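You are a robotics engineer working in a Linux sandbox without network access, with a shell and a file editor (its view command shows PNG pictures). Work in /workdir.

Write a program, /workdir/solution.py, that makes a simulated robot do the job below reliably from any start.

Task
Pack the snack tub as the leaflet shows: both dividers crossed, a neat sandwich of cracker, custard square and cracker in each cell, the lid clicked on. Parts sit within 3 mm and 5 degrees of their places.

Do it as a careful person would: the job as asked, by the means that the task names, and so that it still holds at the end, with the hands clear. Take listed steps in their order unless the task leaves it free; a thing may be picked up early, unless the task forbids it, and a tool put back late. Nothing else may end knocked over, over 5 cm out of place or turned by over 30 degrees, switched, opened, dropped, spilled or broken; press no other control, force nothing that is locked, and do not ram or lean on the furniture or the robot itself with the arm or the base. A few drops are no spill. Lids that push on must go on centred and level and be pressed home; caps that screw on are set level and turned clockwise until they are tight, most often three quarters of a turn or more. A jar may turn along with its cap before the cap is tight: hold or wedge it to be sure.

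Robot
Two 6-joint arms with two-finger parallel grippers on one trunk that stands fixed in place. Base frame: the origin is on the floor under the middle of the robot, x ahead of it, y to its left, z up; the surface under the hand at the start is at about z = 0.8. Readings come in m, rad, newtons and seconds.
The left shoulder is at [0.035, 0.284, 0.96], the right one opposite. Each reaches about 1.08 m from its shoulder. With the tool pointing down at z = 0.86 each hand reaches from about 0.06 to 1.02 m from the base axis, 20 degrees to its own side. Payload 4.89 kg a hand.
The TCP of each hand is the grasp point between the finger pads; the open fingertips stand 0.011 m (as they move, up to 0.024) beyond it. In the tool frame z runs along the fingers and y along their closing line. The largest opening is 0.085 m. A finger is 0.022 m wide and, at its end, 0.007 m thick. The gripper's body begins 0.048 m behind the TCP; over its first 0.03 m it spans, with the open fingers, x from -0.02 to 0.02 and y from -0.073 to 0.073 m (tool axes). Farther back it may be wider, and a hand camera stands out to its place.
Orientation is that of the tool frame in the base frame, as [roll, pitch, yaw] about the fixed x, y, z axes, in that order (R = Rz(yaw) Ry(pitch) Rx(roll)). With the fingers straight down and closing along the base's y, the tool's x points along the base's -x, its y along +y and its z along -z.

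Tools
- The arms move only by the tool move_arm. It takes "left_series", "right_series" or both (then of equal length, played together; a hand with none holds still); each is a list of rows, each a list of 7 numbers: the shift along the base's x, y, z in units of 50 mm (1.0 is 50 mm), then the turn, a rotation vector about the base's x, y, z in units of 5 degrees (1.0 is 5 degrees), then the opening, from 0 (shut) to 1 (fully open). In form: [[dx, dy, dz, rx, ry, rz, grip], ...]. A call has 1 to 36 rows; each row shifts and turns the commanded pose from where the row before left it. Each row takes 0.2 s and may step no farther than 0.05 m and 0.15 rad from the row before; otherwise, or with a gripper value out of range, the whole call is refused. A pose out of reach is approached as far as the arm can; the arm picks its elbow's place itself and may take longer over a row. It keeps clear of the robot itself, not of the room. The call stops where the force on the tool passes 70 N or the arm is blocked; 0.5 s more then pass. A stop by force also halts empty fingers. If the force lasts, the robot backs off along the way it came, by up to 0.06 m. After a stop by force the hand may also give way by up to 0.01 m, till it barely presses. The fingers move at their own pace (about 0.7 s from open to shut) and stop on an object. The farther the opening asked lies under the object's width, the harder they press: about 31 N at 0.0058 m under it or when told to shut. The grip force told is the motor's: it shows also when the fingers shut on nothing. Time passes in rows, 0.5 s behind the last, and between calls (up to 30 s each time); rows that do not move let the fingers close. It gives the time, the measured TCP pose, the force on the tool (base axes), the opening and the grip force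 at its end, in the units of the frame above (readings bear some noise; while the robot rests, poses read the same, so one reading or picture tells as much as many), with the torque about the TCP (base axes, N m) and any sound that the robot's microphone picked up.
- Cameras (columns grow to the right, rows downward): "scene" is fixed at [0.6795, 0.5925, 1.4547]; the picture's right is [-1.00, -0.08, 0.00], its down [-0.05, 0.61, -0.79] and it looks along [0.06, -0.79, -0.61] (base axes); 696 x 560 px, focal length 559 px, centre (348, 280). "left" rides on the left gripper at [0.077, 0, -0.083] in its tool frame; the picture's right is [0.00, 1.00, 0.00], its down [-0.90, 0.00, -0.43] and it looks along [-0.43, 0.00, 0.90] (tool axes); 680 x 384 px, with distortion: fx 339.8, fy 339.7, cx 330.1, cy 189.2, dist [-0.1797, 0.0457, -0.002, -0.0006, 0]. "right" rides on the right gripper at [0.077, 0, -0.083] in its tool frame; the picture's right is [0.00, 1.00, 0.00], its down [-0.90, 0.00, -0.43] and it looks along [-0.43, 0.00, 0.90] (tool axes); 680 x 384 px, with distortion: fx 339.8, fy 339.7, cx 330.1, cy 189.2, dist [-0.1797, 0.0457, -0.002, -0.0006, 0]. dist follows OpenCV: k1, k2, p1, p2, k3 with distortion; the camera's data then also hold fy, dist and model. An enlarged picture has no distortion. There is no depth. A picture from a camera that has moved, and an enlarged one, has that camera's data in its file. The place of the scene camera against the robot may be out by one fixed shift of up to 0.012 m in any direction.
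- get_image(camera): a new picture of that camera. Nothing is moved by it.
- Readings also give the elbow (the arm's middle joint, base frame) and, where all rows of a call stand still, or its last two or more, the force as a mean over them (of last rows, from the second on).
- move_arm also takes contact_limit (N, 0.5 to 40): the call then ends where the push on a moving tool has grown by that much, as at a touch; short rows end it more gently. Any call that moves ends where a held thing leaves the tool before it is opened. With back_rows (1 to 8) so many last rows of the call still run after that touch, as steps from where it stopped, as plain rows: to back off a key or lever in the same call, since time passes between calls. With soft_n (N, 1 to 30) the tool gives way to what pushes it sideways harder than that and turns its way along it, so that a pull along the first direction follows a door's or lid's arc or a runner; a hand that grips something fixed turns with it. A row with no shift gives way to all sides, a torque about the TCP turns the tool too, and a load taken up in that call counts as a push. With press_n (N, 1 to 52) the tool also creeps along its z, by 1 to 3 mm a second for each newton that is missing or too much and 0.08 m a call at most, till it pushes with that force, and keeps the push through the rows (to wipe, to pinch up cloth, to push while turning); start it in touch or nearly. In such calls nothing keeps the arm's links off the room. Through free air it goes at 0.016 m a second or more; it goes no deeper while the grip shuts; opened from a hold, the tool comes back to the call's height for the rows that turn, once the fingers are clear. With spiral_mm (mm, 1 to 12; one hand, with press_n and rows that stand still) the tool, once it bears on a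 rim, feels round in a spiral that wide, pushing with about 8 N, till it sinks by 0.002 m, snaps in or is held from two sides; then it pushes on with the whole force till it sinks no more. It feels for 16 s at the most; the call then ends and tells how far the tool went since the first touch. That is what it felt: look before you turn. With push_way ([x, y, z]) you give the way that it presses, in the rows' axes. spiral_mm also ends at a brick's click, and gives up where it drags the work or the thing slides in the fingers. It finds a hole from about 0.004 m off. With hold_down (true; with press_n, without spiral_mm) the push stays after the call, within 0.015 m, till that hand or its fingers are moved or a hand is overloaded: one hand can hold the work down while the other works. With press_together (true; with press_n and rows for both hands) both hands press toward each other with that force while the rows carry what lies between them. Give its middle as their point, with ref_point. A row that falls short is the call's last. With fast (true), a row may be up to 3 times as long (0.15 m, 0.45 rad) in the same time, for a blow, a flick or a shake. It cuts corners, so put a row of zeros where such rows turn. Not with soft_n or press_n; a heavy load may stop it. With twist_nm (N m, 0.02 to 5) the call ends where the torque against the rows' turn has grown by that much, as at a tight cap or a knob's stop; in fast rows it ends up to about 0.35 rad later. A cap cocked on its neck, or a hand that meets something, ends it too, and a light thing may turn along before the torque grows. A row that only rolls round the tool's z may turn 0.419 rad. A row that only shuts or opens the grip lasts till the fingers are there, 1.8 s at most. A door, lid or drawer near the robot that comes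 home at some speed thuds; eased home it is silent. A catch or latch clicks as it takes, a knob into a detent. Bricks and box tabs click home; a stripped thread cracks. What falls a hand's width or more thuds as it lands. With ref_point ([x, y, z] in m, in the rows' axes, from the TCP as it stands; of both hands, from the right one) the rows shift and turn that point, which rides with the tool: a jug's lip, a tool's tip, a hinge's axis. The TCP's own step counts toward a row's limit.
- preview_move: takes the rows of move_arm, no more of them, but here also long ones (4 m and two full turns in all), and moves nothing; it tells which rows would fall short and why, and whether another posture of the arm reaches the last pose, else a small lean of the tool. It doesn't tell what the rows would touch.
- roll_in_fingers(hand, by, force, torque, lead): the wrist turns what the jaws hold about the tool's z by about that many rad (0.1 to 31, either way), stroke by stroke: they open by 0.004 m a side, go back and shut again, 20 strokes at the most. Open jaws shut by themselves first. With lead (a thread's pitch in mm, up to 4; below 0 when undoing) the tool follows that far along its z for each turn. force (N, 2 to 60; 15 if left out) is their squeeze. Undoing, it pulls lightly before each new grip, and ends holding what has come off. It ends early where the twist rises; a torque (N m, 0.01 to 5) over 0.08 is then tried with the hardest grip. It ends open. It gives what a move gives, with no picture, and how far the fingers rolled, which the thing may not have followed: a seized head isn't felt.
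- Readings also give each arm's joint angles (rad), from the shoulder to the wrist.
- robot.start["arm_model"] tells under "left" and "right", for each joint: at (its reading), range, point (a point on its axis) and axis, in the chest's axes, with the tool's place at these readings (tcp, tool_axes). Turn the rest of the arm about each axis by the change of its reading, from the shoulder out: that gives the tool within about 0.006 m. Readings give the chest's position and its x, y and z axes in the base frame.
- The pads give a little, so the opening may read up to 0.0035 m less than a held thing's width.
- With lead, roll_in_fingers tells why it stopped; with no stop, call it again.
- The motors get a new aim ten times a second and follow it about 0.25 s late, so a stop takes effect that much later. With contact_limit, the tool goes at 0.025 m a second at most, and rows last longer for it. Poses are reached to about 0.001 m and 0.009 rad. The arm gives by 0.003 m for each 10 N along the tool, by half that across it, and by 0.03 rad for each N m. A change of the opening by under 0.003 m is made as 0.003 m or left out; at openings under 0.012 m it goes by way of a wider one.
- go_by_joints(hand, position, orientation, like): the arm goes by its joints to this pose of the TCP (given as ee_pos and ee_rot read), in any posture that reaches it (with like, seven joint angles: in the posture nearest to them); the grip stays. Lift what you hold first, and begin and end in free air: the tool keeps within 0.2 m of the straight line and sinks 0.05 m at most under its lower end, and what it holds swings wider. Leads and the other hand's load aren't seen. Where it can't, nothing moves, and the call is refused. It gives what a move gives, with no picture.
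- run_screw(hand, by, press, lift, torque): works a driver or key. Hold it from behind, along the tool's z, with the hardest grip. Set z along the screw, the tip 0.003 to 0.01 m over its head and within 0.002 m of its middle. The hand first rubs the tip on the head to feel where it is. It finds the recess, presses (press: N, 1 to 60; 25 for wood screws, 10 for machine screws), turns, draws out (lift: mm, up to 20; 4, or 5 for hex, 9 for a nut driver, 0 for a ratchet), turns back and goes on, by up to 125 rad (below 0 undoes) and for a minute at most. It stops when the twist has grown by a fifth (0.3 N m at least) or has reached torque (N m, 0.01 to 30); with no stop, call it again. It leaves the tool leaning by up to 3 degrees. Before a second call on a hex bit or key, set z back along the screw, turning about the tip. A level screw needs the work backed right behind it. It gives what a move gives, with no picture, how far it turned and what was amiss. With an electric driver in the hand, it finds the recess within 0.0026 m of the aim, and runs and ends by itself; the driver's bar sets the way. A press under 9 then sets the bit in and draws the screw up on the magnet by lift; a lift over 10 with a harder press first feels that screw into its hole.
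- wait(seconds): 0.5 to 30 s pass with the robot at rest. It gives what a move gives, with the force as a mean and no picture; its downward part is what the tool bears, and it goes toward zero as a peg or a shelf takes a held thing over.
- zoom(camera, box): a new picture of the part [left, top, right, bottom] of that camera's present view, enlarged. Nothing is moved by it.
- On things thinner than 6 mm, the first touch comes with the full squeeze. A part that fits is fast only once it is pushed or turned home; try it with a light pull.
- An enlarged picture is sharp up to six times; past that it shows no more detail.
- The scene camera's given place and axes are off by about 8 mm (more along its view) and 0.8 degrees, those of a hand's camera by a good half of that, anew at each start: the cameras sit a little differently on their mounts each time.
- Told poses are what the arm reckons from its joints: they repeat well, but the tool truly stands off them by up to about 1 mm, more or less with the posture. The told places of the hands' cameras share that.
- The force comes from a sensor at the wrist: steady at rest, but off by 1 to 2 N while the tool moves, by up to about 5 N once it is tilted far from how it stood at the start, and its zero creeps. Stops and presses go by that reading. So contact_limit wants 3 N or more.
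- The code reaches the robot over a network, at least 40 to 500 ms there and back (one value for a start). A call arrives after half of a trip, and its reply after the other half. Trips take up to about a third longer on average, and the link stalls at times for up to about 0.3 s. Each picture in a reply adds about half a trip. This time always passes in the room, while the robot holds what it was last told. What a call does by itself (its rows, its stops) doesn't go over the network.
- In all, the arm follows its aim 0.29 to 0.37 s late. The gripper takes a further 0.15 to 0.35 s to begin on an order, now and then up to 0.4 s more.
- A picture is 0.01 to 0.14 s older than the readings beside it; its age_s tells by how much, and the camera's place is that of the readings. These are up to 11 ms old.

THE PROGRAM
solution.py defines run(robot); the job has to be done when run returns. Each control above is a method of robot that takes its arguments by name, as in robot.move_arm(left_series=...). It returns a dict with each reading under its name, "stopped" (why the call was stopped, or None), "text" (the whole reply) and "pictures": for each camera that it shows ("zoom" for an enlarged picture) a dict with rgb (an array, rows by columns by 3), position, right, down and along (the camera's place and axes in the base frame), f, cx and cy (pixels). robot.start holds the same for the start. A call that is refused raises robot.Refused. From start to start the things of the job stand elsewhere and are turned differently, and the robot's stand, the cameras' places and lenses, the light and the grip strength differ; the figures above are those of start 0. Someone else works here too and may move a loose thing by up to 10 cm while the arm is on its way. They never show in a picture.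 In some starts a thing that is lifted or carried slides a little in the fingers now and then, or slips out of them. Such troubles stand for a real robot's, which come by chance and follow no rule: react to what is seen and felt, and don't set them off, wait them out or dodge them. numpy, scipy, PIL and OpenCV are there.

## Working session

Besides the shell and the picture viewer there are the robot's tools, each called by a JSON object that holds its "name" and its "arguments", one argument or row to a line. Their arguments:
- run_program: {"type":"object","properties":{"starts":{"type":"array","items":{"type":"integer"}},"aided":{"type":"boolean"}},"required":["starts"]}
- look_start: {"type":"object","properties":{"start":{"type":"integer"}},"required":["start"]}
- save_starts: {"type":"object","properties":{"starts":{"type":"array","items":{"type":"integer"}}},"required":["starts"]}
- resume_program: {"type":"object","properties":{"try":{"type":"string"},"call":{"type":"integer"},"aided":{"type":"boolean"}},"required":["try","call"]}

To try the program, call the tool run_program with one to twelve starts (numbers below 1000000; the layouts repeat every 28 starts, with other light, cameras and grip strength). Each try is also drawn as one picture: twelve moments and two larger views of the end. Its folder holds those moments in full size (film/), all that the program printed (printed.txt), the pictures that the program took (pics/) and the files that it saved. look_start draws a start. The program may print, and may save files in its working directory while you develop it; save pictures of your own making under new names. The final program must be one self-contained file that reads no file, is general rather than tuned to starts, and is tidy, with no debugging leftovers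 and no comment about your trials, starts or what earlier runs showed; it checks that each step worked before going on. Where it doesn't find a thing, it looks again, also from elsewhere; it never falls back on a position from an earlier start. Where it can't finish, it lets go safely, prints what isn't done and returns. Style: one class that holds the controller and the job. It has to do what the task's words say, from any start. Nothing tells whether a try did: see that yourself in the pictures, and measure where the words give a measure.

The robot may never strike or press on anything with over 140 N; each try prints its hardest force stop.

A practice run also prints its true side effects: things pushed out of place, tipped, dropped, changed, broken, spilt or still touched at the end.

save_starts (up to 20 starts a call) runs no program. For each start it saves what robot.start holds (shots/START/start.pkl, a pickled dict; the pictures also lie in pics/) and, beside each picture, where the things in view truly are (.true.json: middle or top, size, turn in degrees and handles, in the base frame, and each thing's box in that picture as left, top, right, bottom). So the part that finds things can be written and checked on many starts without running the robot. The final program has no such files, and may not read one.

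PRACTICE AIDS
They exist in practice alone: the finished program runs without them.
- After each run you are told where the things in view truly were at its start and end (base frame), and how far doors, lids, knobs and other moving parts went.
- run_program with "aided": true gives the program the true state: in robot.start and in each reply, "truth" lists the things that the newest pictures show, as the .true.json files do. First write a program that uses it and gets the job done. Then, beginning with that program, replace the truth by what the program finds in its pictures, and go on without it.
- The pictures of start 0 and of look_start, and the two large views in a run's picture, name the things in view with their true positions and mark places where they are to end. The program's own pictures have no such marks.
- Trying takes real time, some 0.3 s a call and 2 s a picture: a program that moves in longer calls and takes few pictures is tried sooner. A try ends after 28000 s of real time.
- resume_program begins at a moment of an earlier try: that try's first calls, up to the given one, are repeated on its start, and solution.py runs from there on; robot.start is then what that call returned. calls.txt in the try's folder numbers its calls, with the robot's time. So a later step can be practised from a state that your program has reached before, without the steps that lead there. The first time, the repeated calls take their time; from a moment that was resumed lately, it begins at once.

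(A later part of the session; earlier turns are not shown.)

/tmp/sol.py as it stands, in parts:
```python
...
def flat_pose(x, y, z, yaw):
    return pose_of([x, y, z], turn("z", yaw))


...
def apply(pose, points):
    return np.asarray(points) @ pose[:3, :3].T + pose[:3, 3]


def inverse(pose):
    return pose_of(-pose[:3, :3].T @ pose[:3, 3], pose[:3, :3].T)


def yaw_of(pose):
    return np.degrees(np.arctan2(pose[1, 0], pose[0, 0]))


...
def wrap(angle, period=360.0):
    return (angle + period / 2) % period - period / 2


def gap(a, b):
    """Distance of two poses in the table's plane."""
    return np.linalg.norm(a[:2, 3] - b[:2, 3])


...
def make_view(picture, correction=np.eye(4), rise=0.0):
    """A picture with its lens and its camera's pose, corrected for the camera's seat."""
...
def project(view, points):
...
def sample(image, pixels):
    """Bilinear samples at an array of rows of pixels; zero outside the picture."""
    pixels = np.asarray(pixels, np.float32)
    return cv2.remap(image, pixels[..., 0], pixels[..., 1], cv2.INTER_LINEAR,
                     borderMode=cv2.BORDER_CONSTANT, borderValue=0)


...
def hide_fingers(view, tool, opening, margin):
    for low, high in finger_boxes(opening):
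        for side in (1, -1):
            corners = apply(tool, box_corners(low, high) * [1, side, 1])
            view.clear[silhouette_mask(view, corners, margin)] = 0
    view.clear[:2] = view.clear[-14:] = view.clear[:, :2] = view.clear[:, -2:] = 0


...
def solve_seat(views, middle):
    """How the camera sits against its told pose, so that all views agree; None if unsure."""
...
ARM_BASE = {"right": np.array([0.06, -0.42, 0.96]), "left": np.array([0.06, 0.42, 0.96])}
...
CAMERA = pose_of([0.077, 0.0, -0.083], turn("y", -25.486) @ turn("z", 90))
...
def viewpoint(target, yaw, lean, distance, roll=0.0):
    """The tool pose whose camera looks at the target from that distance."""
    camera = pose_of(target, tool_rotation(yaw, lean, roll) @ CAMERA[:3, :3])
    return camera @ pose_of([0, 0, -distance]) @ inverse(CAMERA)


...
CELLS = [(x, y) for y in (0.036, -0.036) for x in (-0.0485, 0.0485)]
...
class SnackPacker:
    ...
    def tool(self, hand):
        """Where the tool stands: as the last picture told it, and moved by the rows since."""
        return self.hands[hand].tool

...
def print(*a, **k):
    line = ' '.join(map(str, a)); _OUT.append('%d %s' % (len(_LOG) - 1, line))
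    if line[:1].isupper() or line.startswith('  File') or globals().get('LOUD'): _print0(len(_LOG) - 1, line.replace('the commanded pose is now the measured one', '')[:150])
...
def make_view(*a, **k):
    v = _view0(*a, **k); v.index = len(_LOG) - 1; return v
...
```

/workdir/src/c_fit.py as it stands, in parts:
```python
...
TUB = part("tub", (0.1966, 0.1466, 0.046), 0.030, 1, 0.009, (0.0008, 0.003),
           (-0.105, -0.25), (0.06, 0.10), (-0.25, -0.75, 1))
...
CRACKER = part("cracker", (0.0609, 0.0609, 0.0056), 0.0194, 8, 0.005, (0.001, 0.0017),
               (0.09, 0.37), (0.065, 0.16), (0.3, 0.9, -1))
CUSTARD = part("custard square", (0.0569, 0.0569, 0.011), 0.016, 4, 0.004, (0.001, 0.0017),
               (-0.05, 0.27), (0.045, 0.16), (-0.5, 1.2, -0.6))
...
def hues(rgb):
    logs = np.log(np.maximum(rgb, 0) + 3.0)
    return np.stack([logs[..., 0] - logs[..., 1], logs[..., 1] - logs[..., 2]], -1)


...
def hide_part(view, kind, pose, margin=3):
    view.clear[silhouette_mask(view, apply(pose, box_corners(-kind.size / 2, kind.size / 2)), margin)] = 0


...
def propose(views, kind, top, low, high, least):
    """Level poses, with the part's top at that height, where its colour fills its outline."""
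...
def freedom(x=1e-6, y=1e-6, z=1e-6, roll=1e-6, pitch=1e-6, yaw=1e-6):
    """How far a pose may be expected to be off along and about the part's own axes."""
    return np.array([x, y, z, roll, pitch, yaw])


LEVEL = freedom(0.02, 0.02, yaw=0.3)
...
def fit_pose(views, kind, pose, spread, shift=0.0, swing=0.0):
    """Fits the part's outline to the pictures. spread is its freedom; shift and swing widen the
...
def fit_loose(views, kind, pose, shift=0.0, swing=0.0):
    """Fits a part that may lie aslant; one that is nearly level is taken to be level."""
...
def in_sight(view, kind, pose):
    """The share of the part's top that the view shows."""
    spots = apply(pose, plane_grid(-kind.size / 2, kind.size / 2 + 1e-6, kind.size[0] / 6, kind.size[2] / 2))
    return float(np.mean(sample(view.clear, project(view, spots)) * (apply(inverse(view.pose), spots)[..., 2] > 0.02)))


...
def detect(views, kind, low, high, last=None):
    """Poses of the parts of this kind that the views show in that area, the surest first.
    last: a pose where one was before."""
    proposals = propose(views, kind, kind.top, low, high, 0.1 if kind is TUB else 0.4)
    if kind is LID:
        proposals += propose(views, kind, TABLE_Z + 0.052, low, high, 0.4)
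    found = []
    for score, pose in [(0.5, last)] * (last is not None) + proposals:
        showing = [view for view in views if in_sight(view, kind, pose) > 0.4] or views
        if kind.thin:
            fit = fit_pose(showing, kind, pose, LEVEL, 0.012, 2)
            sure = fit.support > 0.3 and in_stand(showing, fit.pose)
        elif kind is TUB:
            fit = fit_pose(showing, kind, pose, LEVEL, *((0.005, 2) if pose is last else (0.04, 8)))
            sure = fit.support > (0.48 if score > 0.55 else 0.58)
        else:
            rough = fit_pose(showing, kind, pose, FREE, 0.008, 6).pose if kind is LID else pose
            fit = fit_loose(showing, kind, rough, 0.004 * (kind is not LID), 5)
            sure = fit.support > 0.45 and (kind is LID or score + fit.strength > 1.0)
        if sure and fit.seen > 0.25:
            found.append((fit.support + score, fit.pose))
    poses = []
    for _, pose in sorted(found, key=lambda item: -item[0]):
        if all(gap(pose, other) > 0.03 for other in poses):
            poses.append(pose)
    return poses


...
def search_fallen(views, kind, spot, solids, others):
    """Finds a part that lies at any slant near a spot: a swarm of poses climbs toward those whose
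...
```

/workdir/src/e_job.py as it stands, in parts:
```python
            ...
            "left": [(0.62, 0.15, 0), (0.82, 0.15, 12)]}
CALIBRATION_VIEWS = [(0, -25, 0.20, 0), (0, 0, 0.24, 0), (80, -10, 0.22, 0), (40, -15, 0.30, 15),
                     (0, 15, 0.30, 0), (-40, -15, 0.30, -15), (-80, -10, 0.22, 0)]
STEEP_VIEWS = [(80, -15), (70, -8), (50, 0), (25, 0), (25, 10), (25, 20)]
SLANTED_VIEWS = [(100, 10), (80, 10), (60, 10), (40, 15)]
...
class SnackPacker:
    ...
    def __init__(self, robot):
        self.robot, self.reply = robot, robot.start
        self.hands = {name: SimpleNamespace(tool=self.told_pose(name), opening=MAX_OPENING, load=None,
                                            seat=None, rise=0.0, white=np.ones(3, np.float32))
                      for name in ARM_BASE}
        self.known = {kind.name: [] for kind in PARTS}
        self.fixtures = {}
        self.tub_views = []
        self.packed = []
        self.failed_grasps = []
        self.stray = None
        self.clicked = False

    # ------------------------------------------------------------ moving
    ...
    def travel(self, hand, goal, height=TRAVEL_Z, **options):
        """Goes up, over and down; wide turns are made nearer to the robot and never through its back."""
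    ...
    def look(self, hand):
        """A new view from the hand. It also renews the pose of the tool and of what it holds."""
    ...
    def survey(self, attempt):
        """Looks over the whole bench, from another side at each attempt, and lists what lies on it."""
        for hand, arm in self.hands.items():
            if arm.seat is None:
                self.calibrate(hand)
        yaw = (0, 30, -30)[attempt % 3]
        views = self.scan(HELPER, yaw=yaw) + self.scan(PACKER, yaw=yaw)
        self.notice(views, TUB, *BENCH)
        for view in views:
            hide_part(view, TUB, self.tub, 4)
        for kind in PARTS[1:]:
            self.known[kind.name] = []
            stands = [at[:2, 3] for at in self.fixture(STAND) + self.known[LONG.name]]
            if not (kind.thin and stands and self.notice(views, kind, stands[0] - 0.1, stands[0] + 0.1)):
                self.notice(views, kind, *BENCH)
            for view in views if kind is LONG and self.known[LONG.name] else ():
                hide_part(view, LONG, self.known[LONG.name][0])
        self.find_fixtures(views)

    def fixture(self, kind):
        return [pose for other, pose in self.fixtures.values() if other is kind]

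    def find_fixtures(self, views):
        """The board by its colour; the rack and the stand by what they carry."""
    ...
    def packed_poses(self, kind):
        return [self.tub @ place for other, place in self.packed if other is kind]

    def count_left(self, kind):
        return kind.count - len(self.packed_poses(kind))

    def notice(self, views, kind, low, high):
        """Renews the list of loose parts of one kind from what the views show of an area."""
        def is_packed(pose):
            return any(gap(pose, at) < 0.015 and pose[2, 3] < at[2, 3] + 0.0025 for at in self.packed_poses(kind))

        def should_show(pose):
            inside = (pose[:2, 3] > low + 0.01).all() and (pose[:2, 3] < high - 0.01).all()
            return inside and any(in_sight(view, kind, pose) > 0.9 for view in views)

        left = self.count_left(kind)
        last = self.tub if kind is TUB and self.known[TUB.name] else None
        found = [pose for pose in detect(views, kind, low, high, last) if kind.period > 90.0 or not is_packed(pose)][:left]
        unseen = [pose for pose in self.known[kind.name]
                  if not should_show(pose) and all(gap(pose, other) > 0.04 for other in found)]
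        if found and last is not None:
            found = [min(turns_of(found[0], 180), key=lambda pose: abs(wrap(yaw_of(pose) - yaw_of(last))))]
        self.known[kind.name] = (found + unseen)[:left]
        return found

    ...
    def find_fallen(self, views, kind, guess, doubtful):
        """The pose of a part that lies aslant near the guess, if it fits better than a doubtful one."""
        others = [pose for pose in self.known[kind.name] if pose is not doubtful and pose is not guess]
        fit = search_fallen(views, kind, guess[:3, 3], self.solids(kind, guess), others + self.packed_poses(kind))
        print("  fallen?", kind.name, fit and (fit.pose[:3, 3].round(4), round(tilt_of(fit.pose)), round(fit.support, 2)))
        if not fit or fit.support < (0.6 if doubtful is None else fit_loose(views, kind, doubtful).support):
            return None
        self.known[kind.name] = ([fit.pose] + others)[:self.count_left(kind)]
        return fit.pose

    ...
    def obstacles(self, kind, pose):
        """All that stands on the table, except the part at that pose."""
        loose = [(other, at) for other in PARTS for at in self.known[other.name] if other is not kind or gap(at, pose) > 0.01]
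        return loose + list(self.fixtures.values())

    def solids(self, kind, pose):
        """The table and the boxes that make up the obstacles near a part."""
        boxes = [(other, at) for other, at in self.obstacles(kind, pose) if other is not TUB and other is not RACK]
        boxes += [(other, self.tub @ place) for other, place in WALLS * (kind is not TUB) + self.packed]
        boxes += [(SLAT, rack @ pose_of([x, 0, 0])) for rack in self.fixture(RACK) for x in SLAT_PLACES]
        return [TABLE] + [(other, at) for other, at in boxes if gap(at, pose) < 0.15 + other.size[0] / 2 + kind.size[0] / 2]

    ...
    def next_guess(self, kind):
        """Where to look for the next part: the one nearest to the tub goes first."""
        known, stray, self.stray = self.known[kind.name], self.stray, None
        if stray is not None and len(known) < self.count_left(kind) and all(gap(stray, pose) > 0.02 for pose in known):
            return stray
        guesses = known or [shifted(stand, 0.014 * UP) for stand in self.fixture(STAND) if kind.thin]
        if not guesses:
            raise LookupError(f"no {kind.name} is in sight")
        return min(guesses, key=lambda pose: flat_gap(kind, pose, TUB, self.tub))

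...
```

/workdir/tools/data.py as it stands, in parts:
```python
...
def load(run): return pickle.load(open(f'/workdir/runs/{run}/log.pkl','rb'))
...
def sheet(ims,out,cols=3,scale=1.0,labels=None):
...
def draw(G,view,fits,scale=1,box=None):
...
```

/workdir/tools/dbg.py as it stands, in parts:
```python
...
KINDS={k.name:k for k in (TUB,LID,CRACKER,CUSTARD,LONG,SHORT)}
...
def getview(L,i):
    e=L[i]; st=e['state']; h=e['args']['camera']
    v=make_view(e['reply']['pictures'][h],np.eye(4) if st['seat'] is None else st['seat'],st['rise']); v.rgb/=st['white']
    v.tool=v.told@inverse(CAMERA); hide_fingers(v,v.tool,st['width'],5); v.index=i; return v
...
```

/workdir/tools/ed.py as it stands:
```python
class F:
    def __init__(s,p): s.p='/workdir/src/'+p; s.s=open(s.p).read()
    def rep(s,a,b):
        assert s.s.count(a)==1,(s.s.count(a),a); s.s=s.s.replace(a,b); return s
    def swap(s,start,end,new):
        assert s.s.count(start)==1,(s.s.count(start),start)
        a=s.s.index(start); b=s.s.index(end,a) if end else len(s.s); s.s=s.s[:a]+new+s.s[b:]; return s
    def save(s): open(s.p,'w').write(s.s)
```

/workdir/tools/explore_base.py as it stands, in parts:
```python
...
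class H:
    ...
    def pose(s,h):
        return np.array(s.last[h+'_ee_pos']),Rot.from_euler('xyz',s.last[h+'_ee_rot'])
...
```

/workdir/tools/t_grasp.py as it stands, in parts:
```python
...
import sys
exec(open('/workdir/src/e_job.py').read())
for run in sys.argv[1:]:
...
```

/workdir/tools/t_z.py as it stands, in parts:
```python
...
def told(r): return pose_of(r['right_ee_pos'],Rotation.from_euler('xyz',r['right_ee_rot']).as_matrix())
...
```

View /workdir/view/a.png

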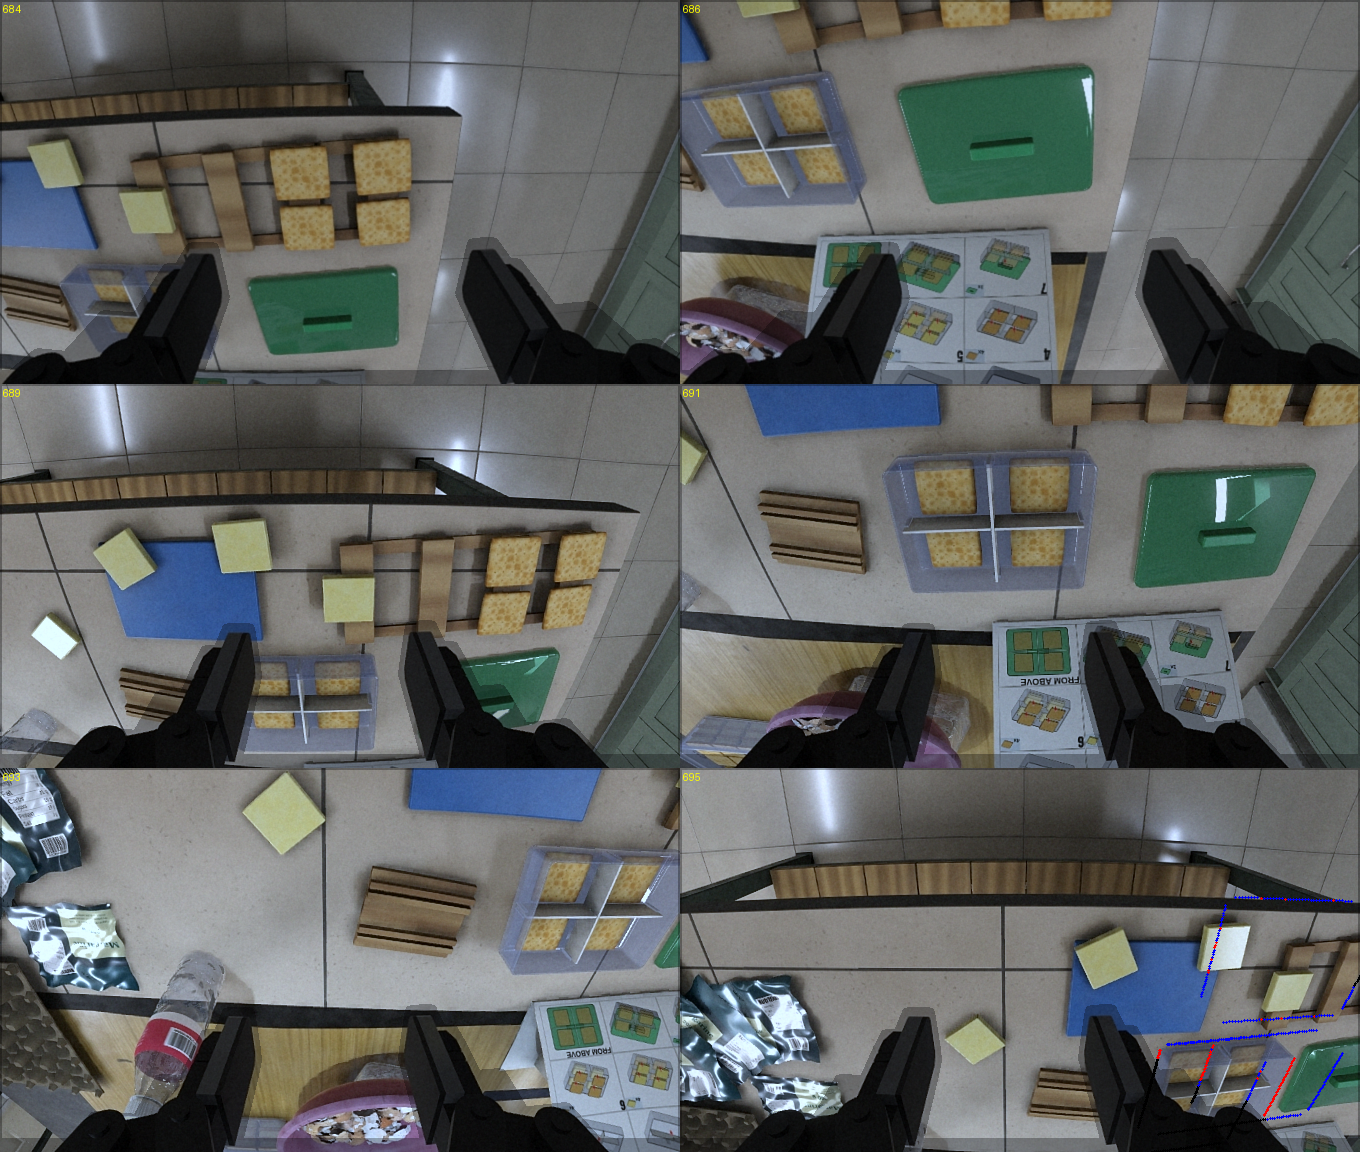

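```bash
cd /workdir/tools; cat > t_x.py <<'EOF'
from dbg import *
L=load('037_start3'); ids=[684,686,689,691,693,695]; V=[getview(L,i) for i in ids]
T=[t for i in ids for t in L[i]['reply']['truth'] if t['name']=='snack tub'][0]; tub=flat_pose(*T['centre'],T['yaw']); print(T['centre'],T['yaw'])
BENCH=(np.array([0.45,-0.80]),np.array([1.08,0.45]))
for sc,p in propose(V,TUB,TUB.top,*BENCH,0.08):
    sh=[v for v in V if in_sight(v,TUB,p)>0.4] or V
    f=fit_pose(sh,TUB,p,LEVEL,0.04,8); print(round(sc,2),p[:3,3],f.pose[:3,3],yaw_of(f.pose),f.support,[v.index for v in sh])
sh=[v for v in V if in_sight(v,TUB,tub)>0.4]
f=fit_pose(sh,TUB,tub,LEVEL,0.005,2); print(f.pose[:3,3],f.support,[round(fit_pose([v],TUB,f.pose,freedom(0.002,0.002,yaw=0.01)).support,2) for v in sh])
print(V[3].rgb[470-384:480-384,300:310].mean((0,1)), hues(V[3].rgb[195:203,260:340].mean((0,1))), L[691]['state']['white'],L[686]['state']['white'])
sheet([draw(G,v,[(TUB,f.pose)]) for v in sh],'a.png',2,1,[v.index for v in sh])
EOF
python3 t_x.py
```

```text
[0.905, -0.137, 0.823] -88.0
0.22 [ 0.9108 -0.1732  0.823 ] [ 0.9313 -0.1609  0.823 ] 1.2444457632178763 0.3941267387944359 [684, 686, 689, 691, 693, 695]
0.19 [0.7188 0.1628 0.823 ] [0.6901 0.1418 0.823 ] 92.5706759666105 0.171875 [684, 689]
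0.13 [ 0.9028 -0.0532  0.823 ] [ 0.9044 -0.051   0.823 ] 91.08510017060104 0.2537931034482759 [684, 686, 689, 691, 693, 695]
0.11 [ 0.7148 -0.1372  0.823 ] [ 0.6932 -0.0974  0.823 ] 89.54407026873493 0.22654462242562928 [684, 689, 695]
[ 0.906 -0.136  0.823] 0.531810766721044 [np.float64(1.0), np.float64(1.0), np.float64(0.99), np.float64(0.3), np.float64(0.55)]
[ 92.7614 101.48   122.8669] [-0.0583 -0.1546] [1.113  1.     0.8729] [1.0335 1.     0.9255]
```

View /workdir/view/a.png

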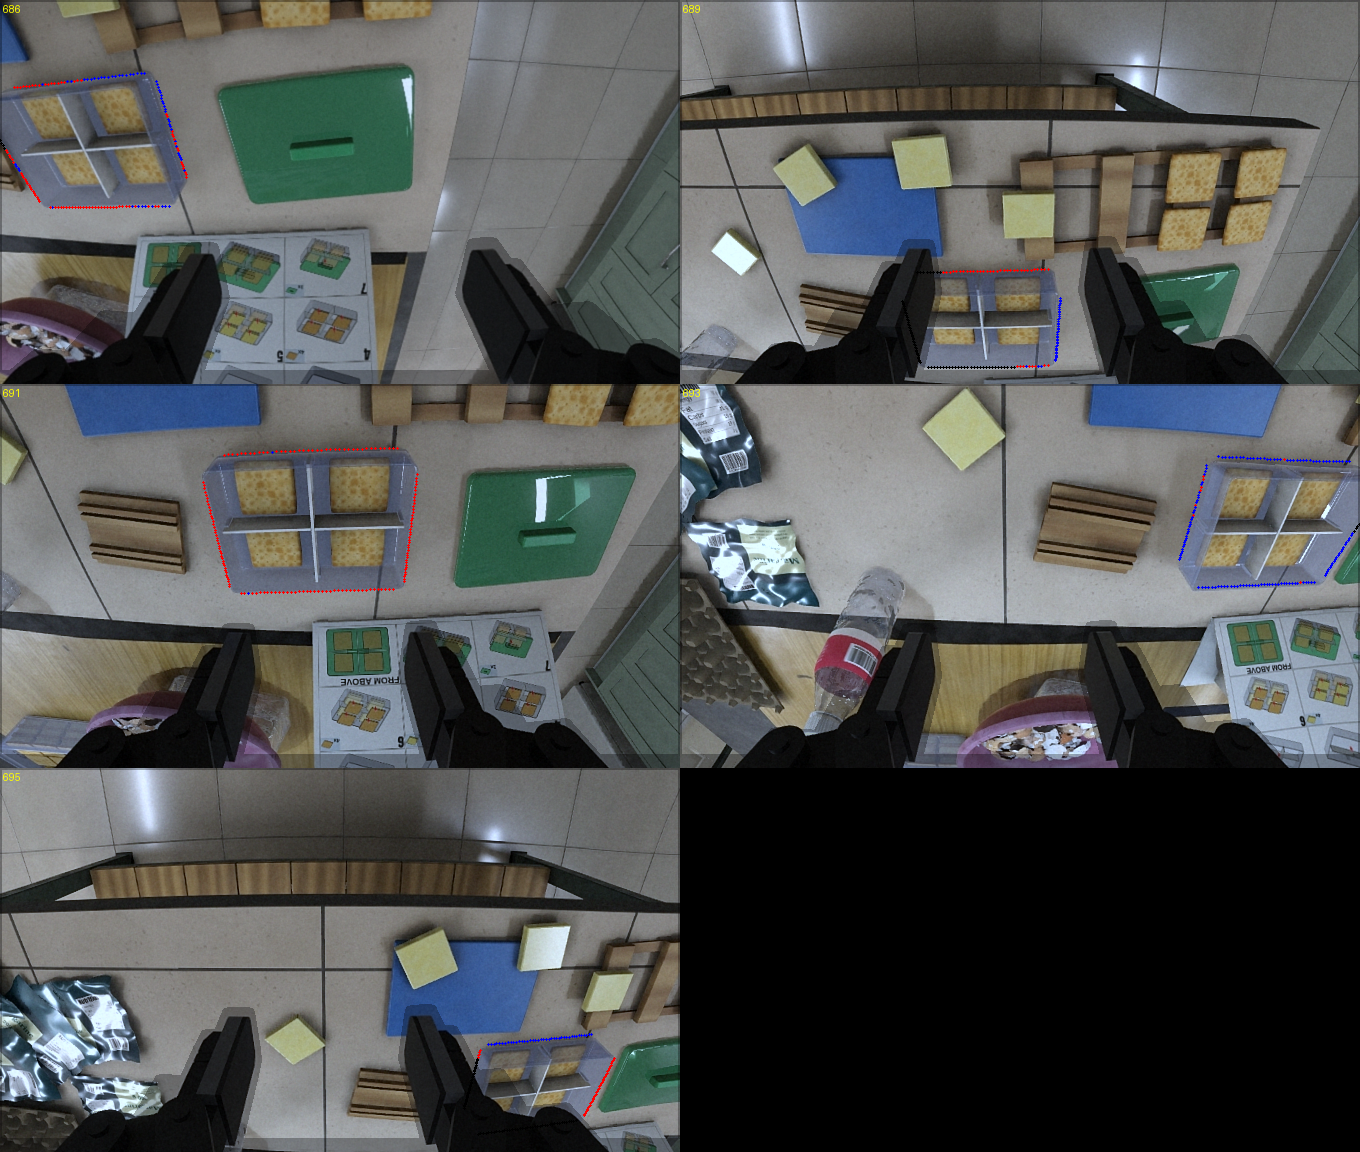

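```bash
cd /workdir/tools; cat > t_x.py <<'EOF'
from dbg import *
for run,ids in (('037_start3',[684,686,689,691,693,695]),):
    L=load(run); V=[getview(L,i) for i in ids]
    for v in V:
        st=L[v.index]['state']; p=L[v.index]['reply']['pictures'][L[v.index]['args']['camera']]
        print(v.index,'seat',(st['seat'][:3,3]*1e3).round(1),np.degrees(Rotation.from_matrix(st['seat'][:3,:3]).as_rotvec()).round(2),round(st['rise']*1e3,1),p.get('age_s'),p['f'],p['dist'])
        for t in L[v.index]['reply']['truth']:
            kind={'snack tub':TUB,'plain cracker':CRACKER,'custard square':CUSTARD}.get(t['name'])
            if not kind: continue
            T=flat_pose(*t['centre'],t['yaw'])
            if in_sight(v,kind,T)<0.6 or (kind is CRACKER and T[2,3]<0.81): continue
            f=fit_pose([v],kind,T,LEVEL,0.008,2)
            print('    ',kind.name,project(v,T[:3,3]).round(),(project(v,f.pose[:3,3])-project(v,T[:3,3])).round(1),((f.pose-T)[:2,3]*1e3).round(1),round(f.support,2))
EOF
python3 t_x.py
```

```text
684 seat [-3.9  1.   4.9] [ 0.14 -0.06  0.74] -0.2 0.023 339.8 [-0.1797  0.0457 -0.002  -0.0006  0.    ]
     cracker [382. 168.] [ 0. -1.] [-1.1 -0. ] 0.77
     cracker [384. 222.] [-0.1 -0.5] [-0.7 -0.2] 0.75
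     custard square [148. 211.] [-0.1 -0.7] [-1.   0.1] 0.82
     cracker [300. 174.] [ 0.  -0.8] [-0.9  0.1] 0.78
     cracker [307. 228.] [-0.1 -1.1] [-1.6 -0. ] 0.75
     custard square [ 56. 164.] [-0.2 -0.3] [-0.4 -0.2] 0.95
686 seat [-3.9  1.   4.9] [ 0.14 -0.06  0.74] -0.2 0.034 339.8 [-0.1797  0.0457 -0.002  -0.0006  0.    ]
     tub [ 89. 146.] [-0.2  0.1] [ 0.1 -0.4] 1.0
689 seat [-0.1 -4.2  6.7] [-0.46  0.35  0.87] 0.7 0.045 339.8 [-0.1797  0.0457 -0.002  -0.0006  0.    ]
     tub [304. 321.] [-1.   0.9] [ 1.8 -1.4] 1.0
     cracker [579. 170.] [0.7 3.1] [4.1 2.4] 0.95
     cracker [567. 219.] [-0.   3.4] [5.2 1.8] 0.75
     custard square [348. 213.] [0.4 0.8] [1.1 0.5] 0.91
     cracker [512. 175.] [0.6 2.6] [3.3 1.6] 0.88
     cracker [503. 227.] [0.1 2.1] [3.1 0.9] 0.75
     custard square [124. 177.] [ 0.5 -1.5] [-1.9  1.2] 1.0
     custard square [242. 162.] [ 0.5 -0. ] [-0.   0.5] 0.86
     custard square [ 56. 255.] [-0.9 -2.6] [-4.5  0.5] 0.96
691 seat [-0.1 -4.2  6.7] [-0.46  0.35  0.87] 0.7 0.042 339.8 [-0.1797  0.0457 -0.002  -0.0006  0.    ]
     tub [312. 140.] [1. 1.] [1.2 1. ] 0.99
693 seat [-0.1 -4.2  6.7] [-0.46  0.35  0.87] 0.7 0.032 339.8 [-0.1797  0.0457 -0.002  -0.0006  0.    ]
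     tub [592. 140.] [1.2 4.7] [6.5 5. ] 0.74
     custard square [282.  45.] [2.2 0.7] [0.8 2.1] 1.0
695 seat [-0.1 -4.2  6.7] [-0.46  0.35  0.87] 0.7 0.043 339.8 [-0.1797  0.0457 -0.002  -0.0006  0.    ]
     custard square [606. 219.] [0.3 3.8] [6.  3.1] 0.91
     custard square [426. 188.] [-0.  2.] [2.6 0.3] 0.96
     custard square [542. 175.] [0.4 3.4] [4.5 1.8] 0.98
     custard square [296. 271.] [-0.7  0.5] [ 0.8 -0.9] 0.88
```

```bash
cd /workdir/tools; cat > t_cal2.py <<'EOF'
"""residual rotation of each camera, from survey views against the truth"""
from dbg import *
import os
def rays_err(L,ids,seats=None):
    out={}
    for i in ids:
        h=L[i]['args']['camera']
        if seats: L[i]['state']['seat'],L[i]['state']['rise']=seats[h]
        v=getview(L,i)
        for t in L[i]['reply'].get('truth') or []:
            kind={'plain cracker':CRACKER,'custard square':CUSTARD}.get(t['name'])
            if not kind or 'centre' not in t: continue
            T=flat_pose(*t['centre'],t['yaw'])
            if in_sight(v,kind,T)<0.8: continue
            f=fit_pose([v],kind,T,LEVEL,0.008,2)
            if f.support>0.7: out.setdefault(h,[]).append((*(T[:2,3]-v.pose[:2,3]),*(f.pose-T)[:2,3]))
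    res={}
    for h,R in out.items():
        R=np.array(R); n=len(R); A=np.zeros((2*n,4)); A[0::2,0]=1; A[1::2,1]=1; A[0::2,2]=-R[:,1]; A[1::2,2]=R[:,0]; A[0::2,3]=R[:,0]; A[1::2,3]=R[:,1]
        x=np.linalg.lstsq(A,R[:,2:].ravel(),rcond=None)[0]
        res[h]=(np.degrees(x[2]),x[3]*100,np.sqrt((R[:,2:]**2).sum(1).mean())*1e3)
    return res
def survey_ids(L): return [i for i,e in enumerate(L) if 'state' in e and 'scan' in e['stack'] and 'calibrate' not in e['stack']][:6]
def one(run):
    L=load(run); ids=survey_ids(L)
    if len(ids)<6 or L[ids[0]]['state']['seat'] is None or np.allclose(L[ids[0]]['state']['seat'],np.eye(4)): return
    r=rays_err(L,ids)
    return run,r
if __name__=='__main__':
    from multiprocessing import Pool
    runs=[r for r in sorted(os.listdir('../runs')) if r>=sys.argv[1] and os.path.exists(f'../runs/{r}/log.pkl')]
    seen=set(); R=[]
    for r in runs[::-1]:
        if r.split('_')[1] not in seen: seen.add(r.split('_')[1]); R.append(r)
    for x in Pool(2).map(one,R,1):
        if x: print(x[0],*['%s yaw %5.2f scale%% %5.2f rms %.1f |'%(h,*v) for h,v in sorted(x[1].items())])
EOF
time python3 t_cal2.py 018
```

```text
037_start6 left yaw -0.57 scale% -0.38 rms 2.1 | right yaw -0.16 scale%  0.10 rms 1.1 |
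037_start3 left yaw  0.06 scale% -0.03 rms 1.3 | right yaw -0.75 scale%  0.44 rms 4.3 |
037_start12 left yaw  0.38 scale%  0.00 rms 1.1 | right yaw  0.05 scale%  0.30 rms 2.4 |
037_start1 left yaw -0.23 scale% -0.14 rms 1.7 | right yaw  0.03 scale% -0.03 rms 1.4 |
036_start4 left yaw -0.24 scale%  1.00 rms 4.4 | right yaw  0.06 scale%  0.02 rms 1.2 |
026_start9 left yaw  0.26 scale% -0.20 rms 1.5 | right yaw  0.41 scale% -0.26 rms 2.3 |
026_start7 left yaw  0.21 scale%  0.30 rms 1.2 | right yaw  0.03 scale%  0.22 rms 1.3 |
025_start22 left yaw  0.05 scale% -0.16 rms 1.8 | right yaw  0.11 scale%  0.17 rms 1.9 |
025_start10 left yaw  0.26 scale% -0.03 rms 1.6 | right yaw -0.32 scale%  0.24 rms 1.6 |
025_start0 left yaw -0.46 scale% -0.52 rms 2.8 | right yaw -0.14 scale%  0.20 rms 1.5 |
019_start8 left yaw  0.11 scale%  0.14 rms 0.6 | right yaw  0.53 scale%  0.11 rms 2.2 |
019_start5 left yaw  0.05 scale% -0.13 rms 0.8 | right yaw  0.22 scale%  0.15 rms 1.4 |
019_start25 left yaw  0.27 scale%  0.49 rms 1.7 | right yaw  0.04 scale%  0.41 rms 1.5 |
019_start14 left yaw -0.16 scale% -0.34 rms 1.3 | right yaw -0.03 scale%  0.17 rms 0.8 |
019_start13 left yaw -0.27 scale% -0.59 rms 2.0 | right yaw -0.13 scale%  0.04 rms 2.1 |
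018_start2 left yaw  0.07 scale%  0.80 rms 2.5 | right yaw  0.06 scale%  0.07 rms 1.1 |
018_start19 left yaw  0.51 scale% -0.02 rms 1.2 | right yaw  0.26 scale%  0.15 rms 1.4 |
real	0m5.908s
user	0m7.683s
sys	0m2.750s
```

```bash
cd /workdir/tools; cat > t_cal3.py <<'EOF'
from t_cal2 import *
def recal(L,h,extra):
    ids=[i for i,e in enumerate(L) if 'state' in e and 'calibrate' in e['stack'] and e['args']['camera']==h]
    cal=[i for i in ids if 'scan' not in L[i]['stack']][:99]; scan=[i for i in ids if 'scan' in L[i]['stack']]
    white=L[cal[0]]['state']['white']
    def mk(i):
        v=make_view(L[i]['reply']['pictures'][h]); v.rgb/=white; hide_fingers(v,v.told@inverse(CAMERA),L[i]['state']['width'],16); return v
    V=[mk(i) for i in cal]; mid=apply(V[1].told,[0,0,0.24]); mid[2]=CRACKER.top
    if extra==1: V+=[mk(i) for i in scan]
    if extra==2: V+=[mk(i) for i in survey_ids(L) if L[i]['args']['camera']==h]
    s=solve_seat(V,mid); hs=s.points[abs(s.points[:,2]-CRACKER.top)<0.006,2]
    return s.seat,CRACKER.top-np.median(hs)
def one(run):
    L=load(run); ids=survey_ids(L)
    if len(ids)<6 or L[ids[0]]['state']['seat'] is None or np.allclose(L[ids[0]]['state']['seat'],np.eye(4)): return
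    return run,[rays_err(L,ids,{h:recal(L,h,x) for h in ARM_BASE}) for x in (0,1,2)]
if __name__=='__main__':
    from multiprocessing import Pool
    runs=[r for r in sorted(os.listdir('../runs')) if r>=sys.argv[1] and os.path.exists(f'../runs/{r}/log.pkl')]
    seen=set(); R=[]
    for r in runs[::-1]:
        if r.split('_')[1] not in seen: seen.add(r.split('_')[1]); R.append(r)
    A=[]
    for x in Pool(2).map(one,R,1):
        if x:
            for h in ARM_BASE: A.append([r[h] for r in x[1]]); print(x[0],h,*['| %5.2f %5.2f %.1f'%r[h] for r in x[1]])
    print(np.sqrt((np.array(A)**2).mean(0)))
EOF
time python3 t_cal3.py 018 | tail -16
```

```text
019_start8 left |  0.10  0.14 0.6 |  0.08 -0.01 0.5 |  0.05 -0.02 0.5
019_start5 right |  0.22  0.17 1.4 |  0.10  0.17 1.2 |  0.05  0.05 1.1
019_start5 left |  0.06 -0.11 0.8 |  0.08 -0.20 0.8 |  0.05 -0.29 0.9
019_start25 right |  0.06  0.38 1.5 |  0.05  0.23 1.1 | -0.00  0.05 0.8
019_start25 left |  0.28  0.50 1.7 |  0.05  0.18 1.1 |  0.01  0.13 0.9
019_start14 right | -0.04  0.20 0.8 | -0.22  0.05 1.1 | -0.00  0.13 0.8
019_start14 left | -0.15 -0.30 1.3 | -0.28 -0.33 1.7 | -0.06 -0.27 1.0
019_start13 right | -0.14  0.05 2.2 | -0.09  0.31 2.1 |  0.01  0.07 1.7
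019_start13 left | -0.27 -0.59 2.0 | -0.16 -0.26 1.0 | -0.09 -0.21 0.9
018_start2 right |  0.04  0.08 1.1 |  0.11  0.08 1.1 |  0.05  0.14 1.2
018_start2 left |  0.05  0.78 2.5 | -0.01 -0.02 0.7 | -0.13  0.55 2.1
018_start19 right |  0.25  0.13 1.4 |  0.15  0.15 1.2 |  0.09  0.07 1.0
018_start19 left |  0.51  0.00 1.2 |  0.19 -0.13 0.9 |  0.21 -0.39 1.1
[[0.2854 0.3345 1.924 ]
 [0.1543 0.2109 1.3306]
 [0.1388 0.2633 1.4385]]
real	1m21.967s
user	2m37.055s
sys	0m2.643s
```

```bash
cd /workdir/tools; cat > t_x.py <<'EOF'
from dbg import *
BENCH=(np.array([0.45,-0.80]),np.array([1.08,0.45]))
def one(s):
    views=[getview(s['L'],i) for i in s['L']]; out=[]
    T=[t for t in s['truth'] if t['name']=='snack tub'][0]; tub=flat_pose(*T['centre'],T['yaw'])
    best=max(views,key=lambda v:in_sight(v,TUB,tub)-gap(v.pose,tub))
    g=apply(tub,np.array([[[x,y,0.0] for x in np.linspace(-0.08,0.08,30)] for y in (-0.062,0.062)])); hue=np.median(hues(sample(best.rgb,project(best,g))).reshape(-1,2),0)
    for sc,p in propose(views,TUB,TUB.top,*BENCH,0.08):
        v=max(views,key=lambda v:in_sight(v,TUB,p)-gap(v.pose,p))
        fs=[fit_pose([v],TUB,p@flat_pose(0,0,0,a),LEVEL,0.04,8) for a in (0,90)]
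        f=max(fs,key=lambda f:f.support)
        ok=gap(f.pose,tub)<0.012 and abs(wrap(yaw_of(f.pose)-yaw_of(tub),180))<3
        out.append((s['run'],s['at'],ok,sc,f.support,f.strength,f.seen,f is fs[1],gap(f.pose,tub),*hue))
    return out
if __name__=='__main__':
    S=pickle.load(open('/tmp/surveys.pkl','rb'))
    from multiprocessing import Pool
    R=Pool(2).map(one,S,1); np.set_printoptions(precision=2,suppress=True,linewidth=160)
    f=lambda r:print('  ',r[0],r[1],r[2],np.array(r[3:],float))
    print('missed',[(s['run'],s['at']) for s,r in zip(S,R) if not any(x[2] for x in r)])
    T=[max((x for x in r if x[2]),key=lambda x:x[4]) for r in R if any(x[2] for x in r)]
    for r in sorted(T,key=lambda r:r[4])[:8]: f(r)
    print()
    for r in sorted(T,key=lambda r:r[3])[:6]: f(r)
    print()
    for r in sorted([x for r in R for x in r if not x[2]],key=lambda r:-r[4])[:10]: f(r)
    H=np.array([r[-2:] for r in T]); print(np.percentile(H,[0,5,50,95,100],axis=0))
EOF
time python3 t_x.py
```

```text
missed [('028_start3', 594)]
   019_start25 51 True [ 0.6   0.52  0.34  1.    0.    0.01 -0.08 -0.21]
   037_start1 55 True [ 0.72  0.81  0.48  0.74  0.    0.   -0.07 -0.19]
   028_start1 478 True [ 0.52  0.87  0.64  0.88  0.    0.   -0.07 -0.17]
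   026_start1 382 True [ 0.5   0.88  0.64  0.88  0.    0.   -0.06 -0.18]
   037_start1 705 True [ 0.26  0.89  0.65  0.87  0.    0.   -0.03 -0.04]
   028_start1 583 True [ 0.53  0.89  0.65  0.88  0.    0.   -0.07 -0.18]
   028_start1 373 True [ 0.53  0.9   0.66  0.88  0.    0.   -0.07 -0.18]
   037_start1 1048 True [ 0.25  0.9   0.66  0.88  0.    0.   -0.04  0.  ]

   037_start3 695 True [ 0.22  0.99  0.68  1.    1.    0.   -0.04 -0.15]
   037_start12 1708 True [0.22 0.93 0.58 1.   0.   0.   0.11 0.39]
   037_start3 803 True [ 0.22  1.    0.68  1.    1.    0.   -0.04 -0.16]
   037_start3 749 True [ 0.22  1.    0.68  1.    1.    0.   -0.05 -0.16]
   037_start12 805 True [ 0.25  0.99  0.67  0.82  0.    0.   -0.04 -0.13]
   037_start1 1048 True [ 0.25  0.9   0.66  0.88  0.    0.   -0.04  0.  ]

   037_start12 55 False [ 0.18  0.64  0.41  0.84  1.    0.3  -0.08 -0.2 ]
   037_start12 559 False [ 0.19  0.53  0.32  0.85  1.    0.3  -0.06 -0.16]
   037_start12 805 False [ 0.18  0.51  0.31  0.94  1.    0.29 -0.04 -0.13]
   037_start12 1009 False [ 0.19  0.51  0.31  0.94  1.    0.29 -0.05  0.16]
   028_start3 594 False [ 0.4   0.5   0.34  0.66  1.    0.04 -0.05 -0.16]
   026_start6 55 False [ 0.17  0.48  0.2   0.64  0.    0.64 -0.08 -0.19]
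   037_start12 55 False [ 0.15  0.47  0.34  1.    0.    0.24 -0.08 -0.2 ]
   037_start6 55 False [ 0.16  0.46  0.19  0.64  0.    0.64 -0.08 -0.19]
   028_start6 499 False [ 0.16  0.46  0.25  0.66  0.    0.63 -0.07 -0.17]
   037_start12 359 False [ 0.11  0.45  0.34  1.    1.    0.21 -0.07 -0.17]
[[-0.08 -0.23]
 [-0.08 -0.22]
 [-0.07 -0.17]
 [ 0.    0.2 ]
 [ 0.11  0.39]]
real	0m46.799s
user	1m29.615s
sys	0m1.660s
```

```bash
cd /workdir/tools; cat > /tmp/e1.py <<'EOF'
from ed import *
c=F('c_fit.py')
c.rep('''    for score, pose in [(0.5, last)] * (last is not None) + proposals:''','''    for score, pose in [(0.3, last)] * (last is not None) + proposals:''')
c.rep('''            fit = fit_pose(showing, kind, pose, LEVEL, *((0.005, 2) if pose is last else (0.04, 8)))
            sure = fit.support > (0.48 if score > 0.55 else 0.58)
''','''            plainest = max(views, key=lambda view: in_sight(view, kind, pose) - gap(view.pose, pose))
            rough = max((fit_pose([plainest], kind, pose @ flat_pose(0, 0, 0, yaw), LEVEL, 0.04, 8) for yaw in (0, 90)),
                        key=lambda fit: fit.support * fit.seen ** 0.5)
            fit = fit_pose(showing, kind, rough.pose, LEVEL, 0.005, 2)
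            sure = score + max(fit.support, rough.support - 0.05) > 1.0
''')
c.save()
EOF
PYTHONPATH=. python3 /tmp/e1.py
cat > t_tub.py <<'EOF'
from dbg import *
import os
BENCH=(np.array([0.45,-0.80]),np.array([1.08,0.45]))
def one(run):
    L=load(run); out=[]; k=0
    for i,e in enumerate(L):
        N=[n for n in e['notes'] if n['by']=='detect' and n['kind']=='tub']
        if not N or 'state' not in e: continue
        k+=1; held=e['state']['load']; far='scan' in e['stack']
        if not (held or k%5==1): continue
        ids=sorted({j for n in N for j in n['views']}); V=[getview(L,j) for j in ids]
        for v in V:
            ld=L[v.index]['state']['load']
            if ld: hide_part(v,KINDS[ld[0]],v.tool@ld[1])
        T=[t for t in e['reply'].get('truth') or [] if t['name']=='snack tub']
        if not T: continue
        tub=flat_pose(*T[0]['centre'],T[0]['yaw']); last=(e['state']['known']['tub'] or [None])[0]
        box=BENCH if far else (last[:2,3]-0.13,last[:2,3]+0.13)
        for l in (last,None)[:1+(k%2)]:
            P=detect(V,TUB,*box,l)
            out.append((run,i,far,bool(held),l is None,gap(P[0],tub)*1e3 if P else -1,abs(wrap(yaw_of(P[0])-yaw_of(tub),180)) if P else -1))
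    return out
if __name__=='__main__':
    from multiprocessing import Pool
    runs=[r for r in sorted(os.listdir('../runs')) if r>='025' and os.path.exists(f'../runs/{r}/log.pkl')]
    R=sum(Pool(2).map(one,runs,1),[]); print(len(R),sum(r[3] for r in R))
    for r in R:
        if r[5]<0 or r[5]>(6 if r[2] else 3) or r[6]>1.5: print(r)
EOF
time python3 t_tub.py
```

```text
218 6
('028_start3', 558, True, False, False, -1, -1)
real	1m14.666s
user	2m16.851s
sys	0m2.972s
```

```bash
cd /workdir/tools; cat > /tmp/e1.py <<'EOF'
from ed import *
e=F('e_job.py')
e.rep('''CALIBRATION_VIEWS = [(0, -25, 0.20, 0), (0, 0, 0.24, 0), (80, -10, 0.22, 0), (40, -15, 0.30, 15),
                     (0, 15, 0.30, 0), (-40, -15, 0.30, -15), (-80, -10, 0.22, 0)]
''','''# Yaw, lean, distance and roll of each view, and how far aside it aims.
CALIBRATION_VIEWS = [(0, -25, 0.20, 0, 0), (0, -20, 0.24, 0, 0.12), (0, -20, 0.24, 0, -0.12), (0, 0, 0.24, 0, 0),
                     (80, -10, 0.22, 0, 0), (40, -15, 0.30, 15, 0), (0, 15, 0.30, 0, 0), (-40, -15, 0.30, -15, 0),
                     (-80, -10, 0.22, 0, 0)]
''')
e.rep('''            views = []
            for yaw, lean, distance, roll in CALIBRATION_VIEWS:
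                self.travel(hand, viewpoint(middle, yaw, lean, distance, roll))
                views.append(self.look(hand))
            solved = solve_seat(views, middle)
''','''            close = []
            for yaw, lean, distance, roll, aside in CALIBRATION_VIEWS:
                self.travel(hand, viewpoint(middle + [0, aside, 0], yaw, lean, distance, roll))
                close.append(self.look(hand))
            solved = solve_seat(close + views, middle)
''')
e.rep('''                  if not should_show(pose) and all(gap(pose, other) > 0.04 for other in found)]''',
'''                  if (kind is TUB or not should_show(pose)) and all(gap(pose, other) > 0.04 for other in found)]''')
e.rep('''        found = [pose for pose in detect(views, kind, low, high, last) if kind.period > 90.0 or not is_packed(pose)][:left]
''','''        found = [pose for pose in detect(views, kind, low, high, last)
                 if pose[0, 3] < self.farthest and (kind.period > 90.0 or not is_packed(pose))][:left]
''')
e.rep('''        self.find_fixtures(views)

''','''        self.find_fixtures(views)
        self.farthest = min(self.farthest, max(pose[0, 3] for _, pose in self.obstacles(None, None)) + 0.11)

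''')
e.rep('''        self.stray = None
        self.clicked''','''        self.farthest = np.inf
        self.stray = None
        self.clicked''')
e.rep('''        if not fit or fit.support < (0.6 if doubtful is None else fit_loose(views, kind, doubtful).support):
            return None
''','''        least = 0.6 if doubtful is None else max(fit_loose(views, kind, doubtful).support, 0.6)
        if not fit or fit.support < least or fit.pose[0, 3] > self.farthest:
            return None
''')
e.rep('''        fit = search_fallen(views, kind, guess[:3, 3], self.solids(kind, guess), others + self.packed_poses(kind))
''','''        uppermost = [self.tub @ place for other, place in self.packed[2:][-len(CELLS):] if other is kind]
        fit = search_fallen(views, kind, guess[:3, 3], self.solids(kind, guess), others + uppermost)
''')
e.rep('''        if stray is not None and len(known) < self.count_left(kind) and all(gap(stray, pose) > 0.02 for pose in known):
            return stray
''','''        if stray is not None:
            return next((pose for pose in known if gap(stray, pose) < 0.02), stray)
''')
e.save()
EOF
PYTHONPATH=. python3 /tmp/e1.py; grep -n "Lid off\|caught\|pressed\|weight\|Looking\|DROP" ../runs/037_start12/out.txt | tail -42 | cut -c1-120 | awk 'NR<10 || NR>30'
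```

```text
38:947 DROP 8 custard square [-48. -26.  40.]
39:947 Looking again: staged.
41:991 DROP 9 custard square [ 49. -70.  41.]
42:991 Looking again: staged.
46:1097 DROP 10 cracker [-48.   8.  38.]
47:1097 Looking again: staged.
53:1203 Looking again: the cracker doesn't sit right.
55:1247 DROP 12 cracker [-48. -59.  38.]
56:1247 Looking again: staged.
86:1635   caught at 0.0201 2.5 0.075 [-2.  2.  2.]
87:1642   caught at 0.0201 2.4 0.057 [0. 3. 3.]
88:1650   caught at 0.0191 2.1 0.1 [ 0. -3. -3.]
89:1657   caught at 0.0191 2.8 0.041 [3. 0. 0.]
90:1663   caught at 0.0201 2.5 0.059 [-3.  0.  0.]
91:1670   caught at 0.0201 2.7 0.019 [3. 3. 3.]
92:1677   caught at 0.0201 3.2 0.088 [-3. -3. -3.]
93:1684   caught at 0.0201 3.0 0.102 [ 3. -3. -3.]
94:1685 Looking again: the lid doesn't nest on the tub.
95:1753    pressed 21.39 snap
96:1755    weight 2.92
97:1763 Lid off [0.9 0.1 1.6] 0.0
```

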